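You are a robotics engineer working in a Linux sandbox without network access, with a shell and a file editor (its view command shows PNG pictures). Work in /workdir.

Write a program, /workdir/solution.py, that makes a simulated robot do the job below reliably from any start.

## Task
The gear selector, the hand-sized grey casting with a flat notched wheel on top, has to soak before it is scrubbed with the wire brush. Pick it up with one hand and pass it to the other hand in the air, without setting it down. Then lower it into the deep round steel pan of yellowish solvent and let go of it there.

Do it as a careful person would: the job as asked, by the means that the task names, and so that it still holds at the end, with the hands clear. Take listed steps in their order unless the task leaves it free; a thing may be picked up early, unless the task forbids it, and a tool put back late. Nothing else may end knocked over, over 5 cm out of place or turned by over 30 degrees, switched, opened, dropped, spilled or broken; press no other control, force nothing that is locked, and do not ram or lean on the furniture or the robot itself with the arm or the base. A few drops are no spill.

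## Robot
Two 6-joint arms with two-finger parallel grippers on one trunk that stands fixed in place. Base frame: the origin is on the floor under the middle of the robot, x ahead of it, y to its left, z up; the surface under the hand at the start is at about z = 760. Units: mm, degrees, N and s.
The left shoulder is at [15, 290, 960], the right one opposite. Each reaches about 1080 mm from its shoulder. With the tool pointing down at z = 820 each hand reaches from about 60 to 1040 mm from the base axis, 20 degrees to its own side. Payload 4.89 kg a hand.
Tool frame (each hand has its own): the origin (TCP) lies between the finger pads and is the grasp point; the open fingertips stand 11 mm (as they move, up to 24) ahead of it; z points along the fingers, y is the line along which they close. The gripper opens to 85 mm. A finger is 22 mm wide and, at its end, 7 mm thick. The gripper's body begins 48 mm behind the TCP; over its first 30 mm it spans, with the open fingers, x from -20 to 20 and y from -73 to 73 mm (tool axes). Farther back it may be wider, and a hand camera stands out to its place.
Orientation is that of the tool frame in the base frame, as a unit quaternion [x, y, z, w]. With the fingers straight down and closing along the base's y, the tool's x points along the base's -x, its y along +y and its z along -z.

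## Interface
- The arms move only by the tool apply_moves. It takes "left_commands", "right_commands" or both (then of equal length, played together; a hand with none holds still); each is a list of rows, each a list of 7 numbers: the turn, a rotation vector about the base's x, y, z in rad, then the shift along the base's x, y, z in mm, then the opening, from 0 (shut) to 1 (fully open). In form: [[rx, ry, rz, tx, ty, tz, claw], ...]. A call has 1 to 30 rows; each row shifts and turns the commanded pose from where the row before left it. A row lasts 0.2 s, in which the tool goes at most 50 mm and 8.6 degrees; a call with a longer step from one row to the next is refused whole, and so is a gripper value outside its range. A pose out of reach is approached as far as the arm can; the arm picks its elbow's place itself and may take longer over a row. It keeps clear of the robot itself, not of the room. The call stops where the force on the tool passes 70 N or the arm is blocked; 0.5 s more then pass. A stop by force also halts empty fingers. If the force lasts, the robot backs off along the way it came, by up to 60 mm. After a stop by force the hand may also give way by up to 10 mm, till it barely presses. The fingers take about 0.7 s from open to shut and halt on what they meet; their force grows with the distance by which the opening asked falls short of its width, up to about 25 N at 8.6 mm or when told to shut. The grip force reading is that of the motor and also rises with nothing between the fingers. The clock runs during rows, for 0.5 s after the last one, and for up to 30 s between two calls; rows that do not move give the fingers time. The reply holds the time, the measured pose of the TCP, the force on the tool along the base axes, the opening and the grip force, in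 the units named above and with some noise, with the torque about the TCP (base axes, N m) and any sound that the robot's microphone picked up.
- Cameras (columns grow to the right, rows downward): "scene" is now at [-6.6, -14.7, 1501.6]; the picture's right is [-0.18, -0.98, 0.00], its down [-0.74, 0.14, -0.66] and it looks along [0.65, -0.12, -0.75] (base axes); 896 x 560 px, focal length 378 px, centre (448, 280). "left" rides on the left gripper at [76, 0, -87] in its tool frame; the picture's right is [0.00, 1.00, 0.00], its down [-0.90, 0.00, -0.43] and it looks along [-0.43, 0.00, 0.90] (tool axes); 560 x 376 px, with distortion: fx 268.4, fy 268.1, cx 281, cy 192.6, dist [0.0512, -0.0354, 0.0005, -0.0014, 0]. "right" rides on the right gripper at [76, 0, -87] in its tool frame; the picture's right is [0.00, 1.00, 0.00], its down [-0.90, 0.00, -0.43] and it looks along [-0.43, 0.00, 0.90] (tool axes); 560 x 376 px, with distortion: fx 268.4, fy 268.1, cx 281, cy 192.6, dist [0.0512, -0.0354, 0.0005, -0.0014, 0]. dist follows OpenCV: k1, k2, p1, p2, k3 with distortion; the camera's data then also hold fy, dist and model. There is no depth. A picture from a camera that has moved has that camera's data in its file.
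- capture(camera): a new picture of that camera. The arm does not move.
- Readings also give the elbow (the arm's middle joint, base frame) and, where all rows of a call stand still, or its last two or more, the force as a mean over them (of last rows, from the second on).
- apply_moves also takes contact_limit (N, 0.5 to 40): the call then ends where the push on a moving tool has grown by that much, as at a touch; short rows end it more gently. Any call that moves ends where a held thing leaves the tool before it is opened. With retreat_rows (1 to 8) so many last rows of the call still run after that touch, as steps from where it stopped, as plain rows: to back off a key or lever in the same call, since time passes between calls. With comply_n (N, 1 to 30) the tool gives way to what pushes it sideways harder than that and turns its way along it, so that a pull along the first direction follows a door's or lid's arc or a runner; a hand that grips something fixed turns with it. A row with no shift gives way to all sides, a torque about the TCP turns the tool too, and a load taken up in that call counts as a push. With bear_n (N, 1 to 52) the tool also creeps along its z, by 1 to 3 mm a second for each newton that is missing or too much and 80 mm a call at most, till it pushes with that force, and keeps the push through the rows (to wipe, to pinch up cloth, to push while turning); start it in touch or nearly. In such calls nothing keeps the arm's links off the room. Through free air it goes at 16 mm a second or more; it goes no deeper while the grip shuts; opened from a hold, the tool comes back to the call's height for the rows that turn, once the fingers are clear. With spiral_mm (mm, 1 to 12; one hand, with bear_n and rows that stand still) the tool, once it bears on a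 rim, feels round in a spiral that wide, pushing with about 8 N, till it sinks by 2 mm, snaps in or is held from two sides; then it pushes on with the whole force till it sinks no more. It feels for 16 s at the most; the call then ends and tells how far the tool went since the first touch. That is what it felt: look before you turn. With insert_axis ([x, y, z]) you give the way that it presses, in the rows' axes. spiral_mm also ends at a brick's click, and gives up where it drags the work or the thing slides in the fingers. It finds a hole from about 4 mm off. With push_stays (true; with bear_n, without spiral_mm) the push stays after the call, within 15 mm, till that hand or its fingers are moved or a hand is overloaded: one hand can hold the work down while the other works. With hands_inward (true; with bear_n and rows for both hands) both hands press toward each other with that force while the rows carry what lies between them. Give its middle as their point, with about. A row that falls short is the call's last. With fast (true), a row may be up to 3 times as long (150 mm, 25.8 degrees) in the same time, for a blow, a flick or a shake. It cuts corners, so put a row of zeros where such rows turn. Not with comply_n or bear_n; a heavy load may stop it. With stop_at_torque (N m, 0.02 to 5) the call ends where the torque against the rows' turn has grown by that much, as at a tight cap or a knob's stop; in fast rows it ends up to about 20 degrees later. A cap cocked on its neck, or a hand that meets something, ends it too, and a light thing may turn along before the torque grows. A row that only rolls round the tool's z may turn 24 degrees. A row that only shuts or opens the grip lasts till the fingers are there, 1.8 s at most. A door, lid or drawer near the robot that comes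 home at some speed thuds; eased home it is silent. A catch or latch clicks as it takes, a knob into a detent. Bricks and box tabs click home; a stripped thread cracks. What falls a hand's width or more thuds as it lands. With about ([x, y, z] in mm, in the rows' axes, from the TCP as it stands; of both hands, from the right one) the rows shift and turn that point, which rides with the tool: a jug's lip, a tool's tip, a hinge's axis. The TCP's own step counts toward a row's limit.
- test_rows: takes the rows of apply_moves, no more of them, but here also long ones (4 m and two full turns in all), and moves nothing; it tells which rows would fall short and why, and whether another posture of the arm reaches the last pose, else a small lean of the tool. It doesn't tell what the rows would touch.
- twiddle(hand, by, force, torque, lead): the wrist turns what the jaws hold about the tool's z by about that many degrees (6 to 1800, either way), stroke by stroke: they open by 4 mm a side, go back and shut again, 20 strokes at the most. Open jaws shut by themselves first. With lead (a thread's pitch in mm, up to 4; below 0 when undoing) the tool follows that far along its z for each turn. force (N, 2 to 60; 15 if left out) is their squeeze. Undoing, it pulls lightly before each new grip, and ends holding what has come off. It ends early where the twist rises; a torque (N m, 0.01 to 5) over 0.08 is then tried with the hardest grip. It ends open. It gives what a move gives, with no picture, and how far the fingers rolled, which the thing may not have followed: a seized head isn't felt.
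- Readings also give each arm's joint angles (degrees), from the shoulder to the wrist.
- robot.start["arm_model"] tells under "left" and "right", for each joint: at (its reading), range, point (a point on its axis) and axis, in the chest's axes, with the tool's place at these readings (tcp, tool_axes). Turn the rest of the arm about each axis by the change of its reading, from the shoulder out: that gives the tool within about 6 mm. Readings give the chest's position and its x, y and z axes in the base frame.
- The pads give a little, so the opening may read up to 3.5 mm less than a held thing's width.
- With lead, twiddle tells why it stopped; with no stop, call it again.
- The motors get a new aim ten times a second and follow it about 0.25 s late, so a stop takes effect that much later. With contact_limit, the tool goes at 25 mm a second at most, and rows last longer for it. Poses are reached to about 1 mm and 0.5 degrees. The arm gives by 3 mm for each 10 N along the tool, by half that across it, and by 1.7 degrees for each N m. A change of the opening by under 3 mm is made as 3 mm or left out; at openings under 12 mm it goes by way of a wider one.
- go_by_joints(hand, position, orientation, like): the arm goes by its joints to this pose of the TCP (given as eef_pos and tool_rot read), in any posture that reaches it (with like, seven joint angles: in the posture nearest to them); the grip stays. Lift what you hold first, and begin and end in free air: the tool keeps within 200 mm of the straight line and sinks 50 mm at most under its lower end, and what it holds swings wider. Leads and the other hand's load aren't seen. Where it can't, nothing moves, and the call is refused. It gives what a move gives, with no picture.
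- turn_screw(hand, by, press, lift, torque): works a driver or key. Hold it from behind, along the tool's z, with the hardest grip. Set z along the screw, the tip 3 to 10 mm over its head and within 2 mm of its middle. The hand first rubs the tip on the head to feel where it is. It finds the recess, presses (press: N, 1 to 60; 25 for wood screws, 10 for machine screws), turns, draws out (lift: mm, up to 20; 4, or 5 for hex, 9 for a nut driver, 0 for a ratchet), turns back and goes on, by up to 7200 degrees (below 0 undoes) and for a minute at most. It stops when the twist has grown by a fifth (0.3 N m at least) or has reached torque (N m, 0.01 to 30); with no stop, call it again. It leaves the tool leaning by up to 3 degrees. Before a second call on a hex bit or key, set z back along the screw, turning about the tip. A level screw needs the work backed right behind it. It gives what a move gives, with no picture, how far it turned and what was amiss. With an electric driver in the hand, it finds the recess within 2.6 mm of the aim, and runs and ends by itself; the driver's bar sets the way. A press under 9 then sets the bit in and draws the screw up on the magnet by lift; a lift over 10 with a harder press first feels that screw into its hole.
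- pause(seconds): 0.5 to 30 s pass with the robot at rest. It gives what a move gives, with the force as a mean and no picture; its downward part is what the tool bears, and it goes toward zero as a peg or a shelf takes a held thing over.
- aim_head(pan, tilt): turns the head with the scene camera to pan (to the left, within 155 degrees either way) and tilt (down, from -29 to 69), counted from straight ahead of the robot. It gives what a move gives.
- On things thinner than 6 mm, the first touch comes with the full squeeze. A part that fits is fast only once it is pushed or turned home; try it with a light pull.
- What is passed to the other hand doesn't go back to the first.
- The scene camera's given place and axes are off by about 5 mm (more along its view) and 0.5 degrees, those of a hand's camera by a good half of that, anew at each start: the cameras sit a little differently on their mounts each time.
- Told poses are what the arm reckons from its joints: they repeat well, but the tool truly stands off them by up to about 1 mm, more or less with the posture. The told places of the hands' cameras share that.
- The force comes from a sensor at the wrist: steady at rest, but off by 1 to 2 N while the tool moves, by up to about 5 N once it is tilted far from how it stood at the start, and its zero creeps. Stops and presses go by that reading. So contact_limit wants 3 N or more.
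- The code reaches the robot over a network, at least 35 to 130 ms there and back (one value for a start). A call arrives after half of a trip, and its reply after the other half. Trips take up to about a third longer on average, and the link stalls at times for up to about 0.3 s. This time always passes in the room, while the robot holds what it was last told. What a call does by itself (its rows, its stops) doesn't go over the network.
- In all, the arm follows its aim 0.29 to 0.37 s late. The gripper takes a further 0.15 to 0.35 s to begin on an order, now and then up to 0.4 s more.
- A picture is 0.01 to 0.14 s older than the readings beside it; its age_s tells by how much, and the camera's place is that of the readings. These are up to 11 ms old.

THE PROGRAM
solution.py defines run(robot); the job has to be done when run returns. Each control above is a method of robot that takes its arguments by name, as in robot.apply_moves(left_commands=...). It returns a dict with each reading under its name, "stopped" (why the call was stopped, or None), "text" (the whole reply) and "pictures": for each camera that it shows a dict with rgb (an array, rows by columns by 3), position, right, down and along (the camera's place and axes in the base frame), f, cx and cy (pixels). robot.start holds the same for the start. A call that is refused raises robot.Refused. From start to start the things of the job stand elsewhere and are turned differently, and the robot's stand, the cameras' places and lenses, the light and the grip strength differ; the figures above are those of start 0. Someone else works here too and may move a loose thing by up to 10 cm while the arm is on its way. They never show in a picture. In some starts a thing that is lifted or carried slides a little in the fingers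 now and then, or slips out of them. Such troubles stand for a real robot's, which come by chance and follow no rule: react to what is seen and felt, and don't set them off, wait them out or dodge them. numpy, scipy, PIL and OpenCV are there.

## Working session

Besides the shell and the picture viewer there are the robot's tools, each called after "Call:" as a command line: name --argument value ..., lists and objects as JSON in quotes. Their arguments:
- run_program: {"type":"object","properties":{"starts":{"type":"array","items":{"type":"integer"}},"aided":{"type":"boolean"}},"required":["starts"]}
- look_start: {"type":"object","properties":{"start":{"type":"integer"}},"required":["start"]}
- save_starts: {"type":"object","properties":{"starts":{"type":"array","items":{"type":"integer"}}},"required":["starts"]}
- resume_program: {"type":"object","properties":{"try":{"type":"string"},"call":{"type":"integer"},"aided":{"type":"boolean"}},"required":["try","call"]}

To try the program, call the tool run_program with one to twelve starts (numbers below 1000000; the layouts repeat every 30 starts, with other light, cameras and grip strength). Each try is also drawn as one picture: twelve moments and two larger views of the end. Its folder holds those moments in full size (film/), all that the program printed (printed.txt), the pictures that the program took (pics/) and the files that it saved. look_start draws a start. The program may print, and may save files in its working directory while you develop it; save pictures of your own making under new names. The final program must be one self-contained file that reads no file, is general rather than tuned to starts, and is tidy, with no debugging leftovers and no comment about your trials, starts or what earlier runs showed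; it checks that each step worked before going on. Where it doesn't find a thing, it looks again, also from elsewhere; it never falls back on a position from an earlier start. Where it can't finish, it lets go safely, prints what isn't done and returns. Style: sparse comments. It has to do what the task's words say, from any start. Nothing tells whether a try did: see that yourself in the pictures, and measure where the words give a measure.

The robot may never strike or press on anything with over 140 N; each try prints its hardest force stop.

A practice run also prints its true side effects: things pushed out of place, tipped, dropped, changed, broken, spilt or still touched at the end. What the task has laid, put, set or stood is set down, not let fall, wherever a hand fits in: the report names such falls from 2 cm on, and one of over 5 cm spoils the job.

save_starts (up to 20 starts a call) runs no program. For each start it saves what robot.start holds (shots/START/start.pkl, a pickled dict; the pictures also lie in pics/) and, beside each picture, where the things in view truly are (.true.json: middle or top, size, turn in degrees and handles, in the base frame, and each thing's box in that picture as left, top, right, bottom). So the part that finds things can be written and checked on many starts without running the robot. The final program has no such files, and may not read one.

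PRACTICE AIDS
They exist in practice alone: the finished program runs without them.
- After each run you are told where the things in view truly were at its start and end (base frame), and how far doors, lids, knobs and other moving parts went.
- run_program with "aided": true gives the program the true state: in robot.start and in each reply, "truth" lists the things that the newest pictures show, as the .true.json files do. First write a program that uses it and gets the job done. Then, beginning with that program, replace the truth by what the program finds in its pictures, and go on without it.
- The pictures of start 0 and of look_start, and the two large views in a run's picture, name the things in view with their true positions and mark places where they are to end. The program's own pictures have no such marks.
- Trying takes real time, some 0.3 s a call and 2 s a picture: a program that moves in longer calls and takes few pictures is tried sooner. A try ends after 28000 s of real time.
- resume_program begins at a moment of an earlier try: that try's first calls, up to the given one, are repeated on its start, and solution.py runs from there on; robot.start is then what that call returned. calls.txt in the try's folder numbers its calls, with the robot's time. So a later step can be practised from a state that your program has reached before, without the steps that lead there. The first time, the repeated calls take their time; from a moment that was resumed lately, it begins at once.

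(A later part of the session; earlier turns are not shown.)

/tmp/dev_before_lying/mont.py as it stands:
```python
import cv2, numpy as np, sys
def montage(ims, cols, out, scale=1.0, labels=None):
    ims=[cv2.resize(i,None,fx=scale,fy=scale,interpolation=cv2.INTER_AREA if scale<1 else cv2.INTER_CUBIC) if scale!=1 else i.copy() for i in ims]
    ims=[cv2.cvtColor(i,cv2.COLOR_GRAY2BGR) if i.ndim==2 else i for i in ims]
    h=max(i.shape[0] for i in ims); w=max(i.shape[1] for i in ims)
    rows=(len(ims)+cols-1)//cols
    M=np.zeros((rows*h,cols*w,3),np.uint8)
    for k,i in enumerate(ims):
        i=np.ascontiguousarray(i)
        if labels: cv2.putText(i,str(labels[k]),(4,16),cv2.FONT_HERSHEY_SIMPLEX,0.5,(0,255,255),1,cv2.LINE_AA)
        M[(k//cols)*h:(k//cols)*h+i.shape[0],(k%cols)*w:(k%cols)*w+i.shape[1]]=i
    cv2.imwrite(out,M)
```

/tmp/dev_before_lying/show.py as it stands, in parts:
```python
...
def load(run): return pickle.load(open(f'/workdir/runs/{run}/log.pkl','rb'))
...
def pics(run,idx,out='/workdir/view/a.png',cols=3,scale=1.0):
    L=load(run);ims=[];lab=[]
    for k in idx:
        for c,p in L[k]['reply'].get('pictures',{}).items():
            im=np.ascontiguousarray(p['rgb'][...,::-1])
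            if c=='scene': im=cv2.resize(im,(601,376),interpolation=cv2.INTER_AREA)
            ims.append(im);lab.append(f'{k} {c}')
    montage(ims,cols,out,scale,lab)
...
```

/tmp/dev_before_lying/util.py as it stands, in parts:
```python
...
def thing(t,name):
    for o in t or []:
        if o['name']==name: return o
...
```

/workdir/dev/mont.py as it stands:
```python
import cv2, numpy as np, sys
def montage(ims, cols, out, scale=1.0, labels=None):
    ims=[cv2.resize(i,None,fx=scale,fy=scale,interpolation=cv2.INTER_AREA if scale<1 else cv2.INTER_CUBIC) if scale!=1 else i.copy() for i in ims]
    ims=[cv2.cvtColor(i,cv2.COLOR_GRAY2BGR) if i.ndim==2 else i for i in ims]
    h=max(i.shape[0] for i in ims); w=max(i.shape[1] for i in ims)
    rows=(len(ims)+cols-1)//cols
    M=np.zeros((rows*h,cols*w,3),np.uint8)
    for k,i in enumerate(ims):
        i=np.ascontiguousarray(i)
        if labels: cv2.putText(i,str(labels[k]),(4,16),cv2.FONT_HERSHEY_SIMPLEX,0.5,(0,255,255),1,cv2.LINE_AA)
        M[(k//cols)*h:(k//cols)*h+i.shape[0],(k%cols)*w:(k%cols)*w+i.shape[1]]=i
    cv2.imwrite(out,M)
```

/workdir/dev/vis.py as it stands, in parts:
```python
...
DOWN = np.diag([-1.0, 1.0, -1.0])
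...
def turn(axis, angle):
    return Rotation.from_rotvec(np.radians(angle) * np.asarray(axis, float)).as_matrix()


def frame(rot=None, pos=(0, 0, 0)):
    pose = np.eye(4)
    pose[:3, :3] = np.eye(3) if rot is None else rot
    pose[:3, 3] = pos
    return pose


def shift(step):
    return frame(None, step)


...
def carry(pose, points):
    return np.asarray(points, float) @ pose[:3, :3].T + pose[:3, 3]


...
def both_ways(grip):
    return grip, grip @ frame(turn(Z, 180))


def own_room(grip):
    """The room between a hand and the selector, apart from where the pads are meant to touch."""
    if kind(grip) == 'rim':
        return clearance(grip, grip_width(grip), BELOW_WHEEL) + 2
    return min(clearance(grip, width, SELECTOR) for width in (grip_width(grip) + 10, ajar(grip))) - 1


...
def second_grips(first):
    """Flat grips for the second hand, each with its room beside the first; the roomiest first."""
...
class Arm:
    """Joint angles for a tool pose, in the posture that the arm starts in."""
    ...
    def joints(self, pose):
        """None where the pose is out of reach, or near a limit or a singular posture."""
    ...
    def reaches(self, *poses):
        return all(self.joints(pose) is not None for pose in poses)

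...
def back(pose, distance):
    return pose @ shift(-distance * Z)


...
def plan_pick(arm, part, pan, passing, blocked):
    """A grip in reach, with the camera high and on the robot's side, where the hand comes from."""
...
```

```bash
cd /workdir && ls runs; python - <<'E'
import sys;sys.path.insert(0,'dev')
from show import *
pics('015_start22',[14,18,26,31,35,43],scale=1.0)
L=load('015_start22')
for k in (16,17,19,33,34,36): print(k,L[k]['reply']['text'][:900],'\n')
E
for r in runs/010*; do echo $r; head -c 600 $r/printed.txt; done
```

```text
003_start9
004_start9
005_start0
005_start12
005_start5
005_start9
006_start0
006_start5
007_start5
008_start5
009_start12
009_start9
010_start0
010_start1
010_start12
010_start15
010_start2
010_start22
010_start27
010_start9
011_start12
012_start12
013_start1
014_start1
015_start22
015_start3
015_start7
16 clock: 41.9
left_eef_pos: [1044.1, 198.6, 812.8]
left_tool_rot: [0.811, -0.472, 0.296, 0.177]
left_wrist_force: [0.8, 1.6, 3.1]
left_mean force: [-0.06, 1.03, 2.44]
left_torque: [0.1, 0.18, -0.03]
left_width: 77.5
left_finger_force: 32.6
left_joint angles: [-3.1, 81.7, 0.0, 16.9, 119.0, 54.4, 123.2]
left_elbow: [480.0, 436.0, 1021.1]
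right_eef_pos: [380.0, -620.4, 1100.3]
right_tool_rot: [0.0, 1.0, -0.001, 0.0]
right_wrist_force: [-0.1, 0.0, 0.6]
right_mean force: [-0.01, -0.09, 0.56]
right_torque: [0.0, -0.02, -0.01]
right_width: 85.1
right_finger_force: 0.1
right_joint angles: [-52.8, -19.0, 0.0, 111.9, 93.0, 90.1, -52.8]
right_elbow: [-18.1, -304.9, 1362.1]
left joints allow a turn about the tool's z of: [290.0, -50.0]
chest position: [-0.3, 0.1, 960.1]
chest axes: [[1.0, 0.0, 0.0001], [0.0, 1.0, 0.0], [-0.0001, 0.0, 1.0]]
head pan, tilt: [-0.1, 50.1] 

17 clock: 43.8
left_eef_pos: [1045.1, 197.6, 835.7]
left_tool_rot: [0.811, -0.471, 0.298, 0.175]
left_wrist_force: [-0.6, -0.7, -3.8]
left_torque: [0.2, 0.01, 0.05]
left_width: 76.8
left_finger_force: 32.7
left_joint angles: [-3.1, 80.6, 0.0, 15.9, 117.1, 54.5, 123.3]
left_elbow: [478.8, 434.9, 1030.0]
right_eef_pos: [380.2, -620.4, 1100.2]
right_tool_rot: [0.0, 1.0, -0.001, 0.0]
right_wrist_force: [-0.1, -0.3, 0.7]
right_torque: [0.03, -0.01, -0.02]
right_width: 85.1
right_finger_force: 0.1
right_joint angles: [-52.8, -19.0, 0.0, 111.9, 93.0, 90.1, -52.8]
right_elbow: [-18.1, -304.9, 1362.1]
left joints allow a turn about the tool's z of: [290.0, -50.0]
chest position: [-0.1, 0.1, 960.1]
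chest axes: [[1.0, 0.0, -0.0001], [0.0, 1.0, 0.0], [0.0001, 0.0, 1.0]]
head pan, tilt: [-0.1, 50.1] 

19 clock: 45.2
left_eef_pos: [1038.5, 199.2, 857.1]
left_tool_rot: [0.812, -0.471, 0.298, 0.175]
left_wrist_force: [-0.8, -0.2, 0.9]
left_torque: [0.18, 0.03, 0.02]
left_width: 66.5
left_finger_force: 0.1
left_joint angles: [-3.2, 76.6, 0.0, 21.1, 118.3, 54.4, 123.2]
left_elbow: [473.2, 436.0, 1057.9]
right_eef_pos: [379.9, -620.5, 1100.3]
right_tool_rot: [0.0, 1.0, -0.001, 0.0]
right_wrist_force: [-0.2, -0.3, 0.3]
right_torque: [0.03, -0.02, -0.01]
right_width: 85.1
right_finger_force: 0.0
right_joint angles: [-52.8, -19.0, 0.0, 111.9, 93.0, 90.1, -52.8]
right_elbow: [-18.1, -304.9, 1362.1]
left joints allow a turn about the tool's z of: [290.0, -50.0]
chest position: [-0.3, 0.1, 960.1]
chest axes: [[1.0, 0.0, 0.0002], [0.0, 1.0, 0.0], [-0.0002, 0.0, 1.0]]
head pan, tilt: [-0.1, 50.1]
stopped in row 3 (left hand): the held thing left the tool; the commanded pose is now the measured one 

33 clock: 87.5
left_eef_pos: [1049.0, 190.6, 813.6]
left_tool_rot: [0.819, -0.46, 0.299, 0.17]
left_wrist_force: [-1.2, -0.4, 4.1]
left_mean force: [-1.42, -0.32, 2.61]
left_torque: [0.1, 0.22, 0.07]
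left_width: 77.5
left_finger_force: 33.0
left_joint angles: [-2.5, 83.4, 0.0, 13.7, 119.0, 55.5, 125.8]
left_elbow: [482.1, 431.0, 1009.0]
right_eef_pos: [380.0, -620.5, 1100.3]
right_tool_rot: [0.0, 1.0, -0.001, 0.0]
right_wrist_force: [0.4, 0.0, 0.2]
right_mean force: [0.18, 0.0, 0.24]
right_torque: [-0.02, 0.04, -0.01]
right_width: 85.1
right_finger_force: 0.0
right_joint angles: [-52.8, -19.0, 0.0, 111.9, 93.0, 90.1, -52.8]
right_elbow: [-18.1, -304.9, 1362.1]
left joints allow a turn about the tool's z of: [300.0, -50.0]
chest position: [-0.3, 0.1, 960.1]
chest axes: [[1.0, 0.0, 0.0001], [0.0, 1.0, 0.0], [-0.0001, 0.0, 1.0]]
head pan, tilt: [-0.1, 50.1] 

34 clock: 89.3
left_eef_pos: [1050.1, 189.8, 836.3]
left_tool_rot: [0.818, -0.461, 0.3, 0.168]
left_wrist_force: [-0.6, -0.4, -3.3]
left_torque: [0.19, 0.03, 0.04]
left_width: 76.8
left_finger_force: 32.5
left_joint angles: [-2.3, 81.9, 0.0, 13.5, 117.8, 55.7, 125.9]
left_elbow: [480.9, 430.1, 1019.9]
right_eef_pos: [380.2, -620.4, 1100.2]
right_tool_rot: [0.0, 1.0, -0.001, 0.0]
right_wrist_force: [0.4, -0.3, 0.4]
right_torque: [0.03, 0.06, 0.0]
right_width: 85.1
right_finger_force: 0.0
right_joint angles: [-52.8, -19.0, 0.0, 111.9, 93.0, 90.1, -52.8]
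right_elbow: [-18.1, -304.9, 1362.1]
left joints allow a turn about the tool's z of: [300.0, -50.0]
chest position: [-0.1, 0.1, 960.1]
chest axes: [[1.0, 0.0, -0.0002], [0.0, 1.0, 0.0], [0.0002, 0.0, 1.0]]
head pan, tilt: [-0.1, 50.1] 

36 clock: 92.3
left_eef_pos: [1028.9, 194.6, 893.6]
left_tool_rot: [0.818, -0.461, 0.3, 0.167]
left_wrist_force: [-1.1, -1.1, 1.1]
left_torque: [0.27, 0.0, 0.11]
left_width: 66.5
left_finger_force: 0.0
left_joint angles: [-2.7, 70.9, 0.0, 27.8, 120.9, 55.6, 125.5]
left_elbow: [460.9, 432.0, 1098.9]
right_eef_pos: [380.1, -620.5, 1100.3]
right_tool_rot: [0.0, 1.0, -0.001, 0.0]
right_wrist_force: [0.2, -0.1, 0.5]
right_torque: [0.01, 0.03, 0.0]
right_width: 85.1
right_finger_force: 0.1
right_joint angles: [-52.8, -19.0, 0.0, 111.9, 93.0, 90.1, -52.8]
right_elbow: [-18.1, -304.9, 1362.1]
left joints allow a turn about the tool's z of: [300.0, -50.0]
chest position: [-0.2, 0.1, 960.1]
chest axes: [[1.0, 0.0, 0.0], [0.0, 1.0, 0.0], [0.0, 0.0, 1.0]]
head pan, tilt: [-0.1, 50.1]
stopped in row 4 (left hand): the held thing left the tool; the commanded pose is now the measured one 

runs/010_start0
   pan [ 558. -188.  836.] 0.8037116 1.0 0.14848269739772926
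   pan [ 568.9 -187.   836. ] 0.82779366 0.99999976 0.21156151930563347
  [14] stopped: stopped in row 6 (left hand): the held thing left the tool; the commanded pose is now the measured one @ attempt:863/pick:779/go:555/feel:547/do:597
Trouble: the selector slipped out of the left hand
Trouble: the right arm fell short of [ 560. -197.  963.]
Trouble: the right arm fell short of [ 574. -199.  963.]
Trouble: the right arm fell short of [ 574. -199.  963.]
Trouble: the right arm fell short of [ 574. -199.  963.]
Trouble: the right arm runs/010_start1
   pan [ 526. -374.  836.] 0.70833147 0.9999999 0.13393736084821417
   pan [ 523.8 -381.7  836. ] 0.78057337 0.979287 0.2527808631105302
Trouble: there is no room for the second hand
  [32] stopped: stopped in row 11 (left hand): the force on the tool changed by as much as was asked; the commanded pose now lies on the row's line, as far along as the tool got @ recover:877/put_back:882/set_down:844/feel:547/do:597
  [49] stopped: stopped in row 4 (left hand): the held thing left the tool; the commanded pose is now the measured one @ attempt:863/pick:781/go:555/feel:547/do:597
Trouble: the selecruns/010_start12
   pan [ 622. -296.  836.] 0.73799485 0.99999994 0.12480091510009172
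   pan [ 627.2 -296.4  836. ] 0.832068 0.99991894 0.21915481567930467
   pan [ 628.2 -292.9  836. ] 0.91991025 0.25570503 0.18520340316884357
  [36] stopped: stopped in row 12 (right hand): the force on the tool changed by as much as was asked; the commanded pose now lies on the row's line, as far along as the tool got @ attempt:866/set_down:844/feel:547/do:597
final None
runs/010_start15
   pan [ 458. -292.  836.] 0.78607506 0.99999994 0.13903208131965805
   pan [ 451.7 -292.4  836. ] 0.8224897 0.8874863 0.2000778353666733
  [14] stopped: stopped in row 6 (left hand): the held thing left the tool; the commanded pose is now the measured one @ attempt:863/pick:779/go:555/feel:547/do:597
Trouble: the selector slipped out of the left hand
   pan [ 506.1 -305.6  836. ] 0.55727893 0.21518141 0.18204666272160586
   pan [ 458.1 -291.6  836. ] 0.59036314 0.99999976 0.1296778233085326
   pan [ 507.9 -306.6  836. ] 0.54064846 0.19809487 0.18189164892427903
   pan [ 459.9 -292.6  836. ] 0runs/010_start2
   pan [ 478. -120.  836.] 0.7405969 1.0000001 0.14075829780731208
   pan [ 487.8 -116.2  836. ] 0.8274806 1.0000001 0.18527714601168044
Trouble: the right arm fell short of [ 479. -128.  964.]
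Trouble: the right arm fell short of [ 490. -130.  964.]
Trouble: the right arm fell short of [ 490. -130.  964.]
Trouble: the right arm fell short of [ 490. -130.  964.]
Trouble: the right arm fell short of [ 490. -130.  964.]
Trouble: the right arm fell short of [ 490. -130.  964.]
runs/010_start22
   pan [ 592. -224.  836.] 0.71772456 1.0 0.14049697369669203
   pan [ 600.4 -222.9  836. ] 0.85799044 0.9999999 0.18549994176495552
  [18] stopped: stopped in row 10 (left hand): the held thing left the tool; the commanded pose is now the measured one @ attempt:865/hand_over:806/present:801/go:555/feel:547/do:597
Trouble: the selector slipped out of the left hand
  [32] stopped: stopped in row 6 (left hand): the held thing left the tool; the commanded pose is now the measured one @ attempt:863/pick:779/go:555/feel:547/do:597
Trouble: the selector slipped out of the left hand
   pan [ 601.9 -2runs/010_start27
   pan [628.  88. 836.] 0.78910387 1.0000001 0.1312169194512941
   pan [615.4  84.3 836. ] 0.8189273 0.8591988 0.168931117787127
   pan [619.  113.6 836. ] 0.59408695 0.21203905 0.08645415067365261
   pan [598.6  49.2 836. ] 0.4868501 0.32337937 0.11858181698320247
   pan [628.6  87.2 836. ] 0.42654568 1.0 0.16541914153260967
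   pan [614.6  85.2 836. ] 0.8155779 0.48089504 0.16960179631102013
   pan [617.9 114.7 836. ] 0.5604454 0.21439886 0.09172466144172794
   pan [627.9  88.7 836. ] 0.41151 1.0 0.14694216784909045
   pan [613.9  86.7 836. ] 0.82118696 0.59840536 0.16303390267173762
  [44] sruns/010_start9
   pan [482. -28. 836.] 0.79824007 0.9999999 0.13806800278036796
   pan [481.3 -31.7 836. ] 0.8119389 0.979287 0.2122515122071862
Trouble: the right arm fell short of [494. -50. 963.]
Trouble: the right arm fell short of [494. -50. 963.]
Trouble: the right arm fell short of [494. -50. 963.]
Trouble: the right arm fell short of [494. -50. 963.]
Trouble: the right arm fell short of [494. -50. 963.]
Trouble: the right arm fell short of [494. -50. 963.]
```

View /workdir/view/a.png

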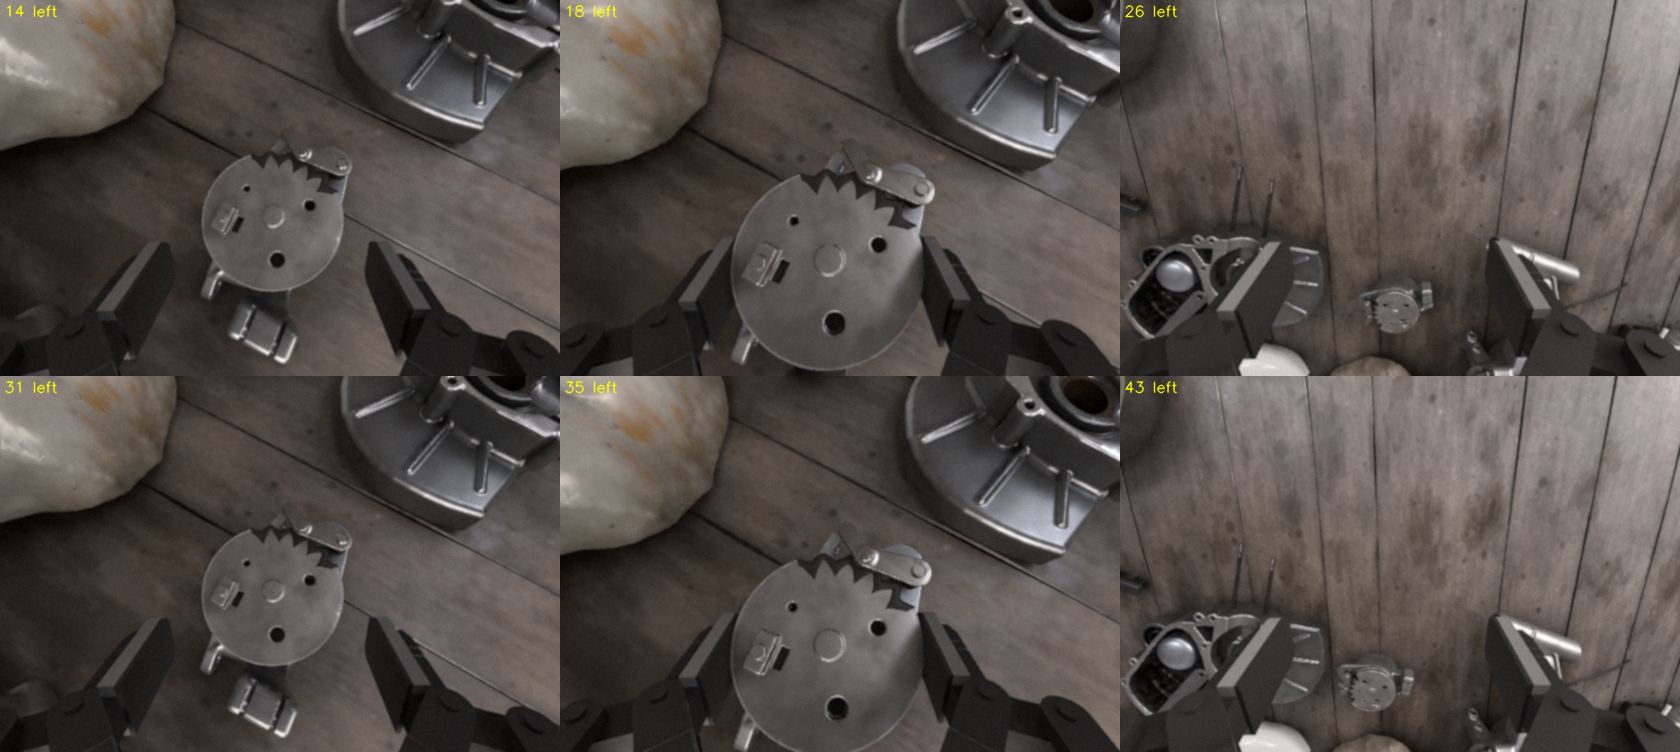

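```bash
cd /workdir && cat > /tmp/reach.py <<'E'
import sys;sys.path.insert(0,'/workdir/dev')
from util import *
import glob
s=pickle.load(open('/workdir/shots/22/start.pkl','rb'))
A={h:Arm(s['arm_model'][h],np.array(s['chest position']),g) for h,g in(('left',1),('right',-1))}
a=A['left'];print(a.upper,a.fore,a.side,a.wrist,a.tool,a.range,a.base)
rows=[]
for i in range(30):
    t=json.load(open(glob.glob(f'/workdir/shots/{i}/pics/*scene*.true.json')[0]))['things']
    g=thing(t,'gear selector');R=turn(Z,g['yaw']);b=thing(t,'wire brush');p=thing(t,'parts wash pan')
    part=frame(R,np.array([*g['centre'][:2],760.])-R@(1.5,2.5,0))
    G=plan_pick(a,part,np.array([*p['centre'][:2],836]),True,[])
    rows.append((part[0,3],i,part[1,3],g['yaw'],np.degrees(np.arccos(-G[2,2])),b and np.round(b['centre'][:2]),b and round(b['yaw']),np.round(p['centre'][:2])))
for r in sorted(rows): print('%.0f start %d y %.0f yaw %.0f lean %.0f'%r[:5],*r[5:])
# own room table
print('own room by across (rows) and lean (cols)')
leans=range(-70,71,10)
print('    ',*['%5d'%l for l in leans])
for across in range(40,141,5):
    out=[]
    for lean in leans:
        rot = turn(Z, across - 90) @ turn(Y, -lean) @ DOWN
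        g=frame(rot, 50 * Z + (3.5-abs(lean)/8) * rot[:, 2])
        out.append('%5.1f'%own_room(g))
    print('%4d'%across,*out)
E
python /tmp/reach.py; python dev/show.py 010_start22 | grep -E "capture.*(l:|part)"
```

```text
424.9899551451273 392.01551482222857 -133.99790528658238 100.08347925170625 242.01384521803269 [[-170.  170.]
 [ -95.  112.]
 [   2.  164.]
 [ -66.  273.]
 [-170.  170.]
 [-175.  175.]] [ 59.8 420.1 960.1]
740 start 9 y 97 yaw 79 lean 5 None None [480. -30.]
777 start 3 y 279 yaw 3 lean 5 [ 794. -314.] 68 [ 568. -214.]
780 start 11 y 131 yaw 88 lean 5 [ 744. -364.] 68 [499. -22.]
808 start 5 y 79 yaw 144 lean 5 [ 794. -414.] 68 [539. -69.]
817 start 6 y 94 yaw -108 lean 5 None None [501.  12.]
820 start 4 y 144 yaw 41 lean 5 None None [ 521. -129.]
821 start 0 y 151 yaw -163 lean 5 [ 794. -314.] 68 [ 567. -186.]
822 start 19 y 78 yaw -4 lean 5 [ 744. -364.] 68 [ 520. -342.]
833 start 24 y 89 yaw 23 lean 5 [ 744. -414.] 68 [ 477. -212.]
834 start 12 y 97 yaw -154 lean 5 [ 844. -364.] 68 [ 626. -295.]
849 start 10 y 214 yaw 80 lean 5 [ 844. -364.] 68 [ 607. -287.]
871 start 14 y 93 yaw 169 lean 5 [ 844. -364.] 68 [ 607. -207.]
872 start 28 y 90 yaw 164 lean 5 [ 794. -364.] 68 [ 536. -251.]
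874 start 20 y 192 yaw -158 lean 5 [ 744. -314.] 68 [ 535. -254.]
876 start 16 y 88 yaw 28 lean 5 None None [ 609. -188.]
885 start 26 y 142 yaw -26 lean 5 None None [ 540. -248.]
885 start 17 y 103 yaw 157 lean 5 [ 794. -414.] 68 [543. -45.]
891 start 23 y 107 yaw -167 lean 5 None None [ 635. -372.]
905 start 8 y 107 yaw -75 lean 0 [ 744. -364.] 68 [ 453. -131.]
927 start 21 y 117 yaw 56 lean 7 [ 794. -364.] 68 [576. -13.]
935 start 29 y 159 yaw 12 lean 5 None None [628.  39.]
949 start 13 y 119 yaw -72 lean 10 [ 794. -364.] 68 [ 544. -353.]
963 start 27 y 209 yaw -17 lean 5 None None [615.  87.]
976 start 15 y 52 yaw -178 lean 20 [ 744. -414.] 68 [ 453. -290.]
977 start 2 y 55 yaw 130 lean 20 [ 744. -414.] 68 [ 485. -116.]
980 start 18 y 106 yaw -73 lean 20 None None [576. -24.]
1023 start 7 y 195 yaw 161 lean 20 None None [567.  90.]
1028 start 1 y 117 yaw 6 lean 35 [ 794. -364.] 68 [ 521. -379.]
1032 start 25 y 101 yaw -5 lean 35 [ 794. -364.] 68 [ 533. -363.]
1051 start 22 y 196 yaw 95 lean 45 None None [ 600. -221.]
own room by across (rows) and lean (cols)
       -70   -60   -50   -40   -30   -20   -10     0    10    20    30    40    50    60    70
  40  -3.6  -2.8  -2.9  -1.2  -1.8  -1.8  -1.8  -1.8  -1.8  -1.2  -1.2  -1.2  -2.3  -3.0  -2.8
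  45  -3.0  -2.7  -2.0  -1.3  -1.3  -1.3  -1.3  -1.3  -1.3  -1.3  -1.3  -1.3  -1.3  -1.3  -1.1
  50  -4.0  -2.0  -1.0  -0.1  -0.1  -0.1  -0.6  -1.6  -1.8  -1.8  -1.8  -1.3  -0.3  -0.6  -0.4
  55  -3.8  -2.7  -0.0   1.4   1.4   1.1   0.5   0.5   0.1  -0.6  -0.9   0.8   0.5  -0.0   0.1
  60  -4.0  -1.6   1.5   4.0   4.4   4.3   3.8   3.0   1.4   1.4   1.2   2.9   1.6   0.9   0.9
  65  -3.9  -0.3   1.9   3.4   6.2   6.2   6.2   5.4   4.3   3.5   3.4   5.4   3.1   2.3   2.1
  70  -3.9  -0.7   0.1   2.4   6.1   5.9   5.1   5.4   6.1   6.1   6.1   6.1   5.3   4.0   3.7
  75  -4.0  -2.5  -0.5   4.7   5.8   5.5   5.2   5.3   6.2   6.2   6.2   6.2   6.2   6.0   5.7
  80  -3.9  -3.8   2.1   6.2   5.6   5.2   5.2   5.4   6.2   6.2   6.2   6.2   6.2   6.2   6.2
  85  -3.7  -2.3   4.5   6.1   5.6   5.1   5.0   5.4   5.8   5.4   6.0   6.1   6.1   6.1   6.1
  90  -3.7  -0.6   6.2   6.2   5.7   5.2   5.1   5.5   5.1   5.2   5.7   6.2   6.2   5.5   5.1
  95  -4.0   1.0   6.2   6.2   6.0   5.4   5.8   5.4   5.0   5.1   5.6   6.2   4.6   3.4   3.1
 100  -2.6   2.6   5.8   5.7   5.4   4.9   5.0   5.0   5.2   5.2   5.4   5.4   2.6   1.6   1.4
 105  -1.8   5.0   4.9   4.7   4.2   3.5   3.4   3.7   4.1   4.1   4.1   3.0   0.9   0.2   0.1
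 110  -1.9   4.0   3.8   3.5   2.7   1.6   1.8   2.5   2.5   2.5   2.8   1.6  -0.3  -0.8  -0.8
 115  -1.9   2.6   2.3   2.0   1.0   0.1   0.6   0.6   1.2   1.9   1.9   1.0  -1.1  -1.5  -1.5
 120  -2.0   1.2   0.7   0.2  -0.4  -1.5  -1.5  -0.0  -0.0  -0.0  -0.0  -1.2  -1.3  -1.8  -1.9
 125  -1.7  -0.4  -0.4  -1.1  -1.8  -1.8  -1.8  -1.8  -1.8  -1.3  -1.2  -1.3  -2.3  -2.5  -2.3
 130  -3.3  -1.5  -1.5  -1.5  -1.5  -1.5  -1.5  -1.5  -1.5  -1.5  -2.1  -2.9  -2.9  -2.8  -3.0
 135  -3.8  -1.0  -1.4  -1.6  -1.6  -1.6  -1.6  -1.6  -1.7  -2.0  -1.9  -1.9  -2.1  -2.3  -2.5
 140  -4.0  -2.3  -0.6  -1.8  -2.3  -2.7  -2.4  -2.1  -2.2  -2.4  -2.5  -2.7  -2.9  -2.3  -2.0
  6   0.0 capture /overlook:743/view:572/picture:608 left part [1050.  196.  760.] tilt 0
  9   0.0 capture :863/pick:773/view:572/picture:608 left part [1050.  196.  760.] tilt 0
 11   0.0 capture :863/pick:773/view:572/picture:608 left part [1050.  196.  760.] tilt 0
 15   0.0 capture heck_grip:785/view:572/picture:608 left part [1049.  192.  783.] tilt 1 l: [ 6.2  3.1 53.5] z[-0.59 -0.25 -0.77]
 24   0.0 capture /overlook:743/view:572/picture:608 left part [829. 127. 760.] tilt 0
 27   0.0 capture :863/pick:773/view:572/picture:608 left part [829. 127. 760.] tilt 0
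 29   0.0 capture :863/pick:773/view:572/picture:608 left part [829. 127. 760.] tilt 0
 38   0.0 capture /overlook:743/view:572/picture:608 left part [830. 124. 760.] tilt 0
 41   0.0 capture :863/pick:773/view:572/picture:608 left part [830. 124. 760.] tilt 0
 43   0.0 capture :863/pick:773/view:572/picture:608 left part [830. 124. 760.] tilt 0
 47   0.0 capture heck_grip:785/view:572/picture:608 left part [830. 124. 785.] tilt 0 l: [-0.5  0.3 47.7] z[-0.09 -0.01 -1.  ]
 55   0.0 capture heck_grip:785/view:572/picture:608 left part [641. 139. 880.] tilt 39 l: [ 0.2  0.3 52.5] z[-0.06 -0.02 -1.  ]
 61   0.0 capture heck_grip:785/view:572/picture:608 left part [641. 139. 880.] tilt 40 r: [-22.1 -19.8  26.4] z[0.5  0.86 0.02]
 66   0.0 capture past_load:579/view:572/picture:608 right part [ 594. -221.  924.] tilt 45 r: [-21.8 -21.1  27.4] z[0.52 0.86 0.02]
 74   0.0 capture /overlook:743/view:572/picture:608 right part [ 578. -219.  798.] tilt 84
```

```bash
cd /workdir && cat > /tmp/reach2.py <<'E'
import sys;sys.path.insert(0,'/workdir/dev')
from util import *
s=pickle.load(open('/workdir/shots/22/start.pkl','rb'))
A={h:Arm(s['arm_model'][h],np.array(s['chest position']),g) for h,g in(('left',1),('right',-1))}
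a=A['left']
G=[]
for across in range(60,116,5):
  for lean in range(-65,66,5):
    for side in range(-20,21,5):
        rot = turn(Z, across - 90) @ turn(Y, -lean) @ turn(X, side) @ DOWN
        g=frame(rot, 50 * Z + (3.5-abs(lean)/8-abs(side)/3) * rot[:, 2])
        r=own_room(g)
        if r>2 and (abs(lean)>=25 or abs(side)>=10):
            G.append((across,lean,side,g,r,max([x for x,_ in second_grips(g)[:1]],default=0)))
pickle.dump(G,open('/tmp/G.pkl','wb'))
print(len(G))
def maxx(yaw,y,sel):
    best=(0,)
    for across,lean,side,g,r,p in G:
        if not sel(lean,side,p): continue
        for way in both_ways(g):
            x=max(best[0]+5,950)
            while True:
                t=frame(turn(Z,yaw),(x,y,760))@way
                cam=carry(t,(102,0,-85))[2]
                if not(a.reaches(t,back(t,45),shift(25*Z)@t) and abs(a.joints(t)[5])<162 and cam>790): break
                best=(x,across,lean,side);x+=5
    return best
for yaw in list(range(0,360,30))+[75,105,255,285]:
    print(yaw,*[maxx(yaw,130,f) for f in (lambda l,s,p:abs(l)<=45 and abs(s)<=10 and p>4,lambda l,s,p:abs(s)<=10 and p>4,lambda l,s,p:abs(s)<=10,lambda l,s,p:abs(s)<=15,lambda l,s,p:1)],flush=True)
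E
OMP_NUM_THREADS=1 timeout 550 python /tmp/reach2.py
```

```text
1882
0 (1075, 105, 45, -10) (1080, 110, 55, -10) (1085, 60, 45, 5) (1090, 60, 45, 15) (1095, 95, 45, -20)
30 (1030, 105, 45, -10) (1030, 105, 45, -10) (1085, 65, 45, -10) (1090, 70, 45, -15) (1095, 80, 50, -20)
60 (985, 65, 10, -10) (985, 65, 10, -10) (1050, 65, 45, -10) (1065, 65, 55, -15) (1070, 70, 50, -20)
90 (1045, 105, -45, -10) (1050, 105, -60, -10) (1050, 105, -60, -10) (1060, 105, -60, -15) (1065, 100, -55, -20)
120 (1085, 105, -45, -10) (1090, 105, -65, -10) (1090, 105, -65, -10) (1100, 105, -60, -15) (1100, 100, -65, -20)
150 (1085, 75, -45, -10) (1095, 85, -50, -10) (1095, 85, -50, -10) (1095, 80, -50, -15) (1100, 80, -55, -20)
180 (1085, 60, -45, -5) (1085, 60, -50, 5) (1085, 60, -50, 5) (1090, 85, -45, 15) (1095, 95, -45, 20)
210 (1085, 60, -45, 10) (1085, 60, -45, 10) (1085, 60, -45, 10) (1090, 60, -45, 15) (1095, 65, -45, 20)
240 (1060, 60, -45, 10) (1060, 60, -50, 10) (1060, 60, -50, 10) (1075, 60, -50, 15) (1085, 60, -55, 20)
270 (1050, 110, 40, 10) (1050, 110, 40, 10) (1050, 110, 40, 10) (1060, 105, 45, 15) (1075, 110, 40, 20)
300 (1085, 105, 45, 10) (1085, 100, 50, 10) (1085, 100, 50, 10) (1090, 95, 50, 15) (1095, 95, 50, 20)
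330 (1085, 100, 45, 10) (1085, 100, 45, 10) (1095, 80, 55, 10) (1100, 75, 55, 15) (1100, 70, 55, 20)
75 (1015, 105, -45, -10) (1015, 105, -60, -10) (1020, 65, 45, -10) (1030, 65, 55, -15) (1035, 70, 25, -20)
105 (1070, 105, -45, -10) (1075, 105, -60, -10) (1075, 105, -60, -10) (1085, 105, -60, -15) (1085, 100, -60, -20)
255 (1030, 60, -45, 10) (1030, 60, -50, 10) (1030, 60, -50, 10) (1045, 60, -50, 15) (1060, 60, -50, 20)
285 (1070, 105, 45, 10) (1070, 105, 45, 10) (1070, 105, 45, 10) (1080, 105, 45, 15) (1090, 105, 45, 20)
```

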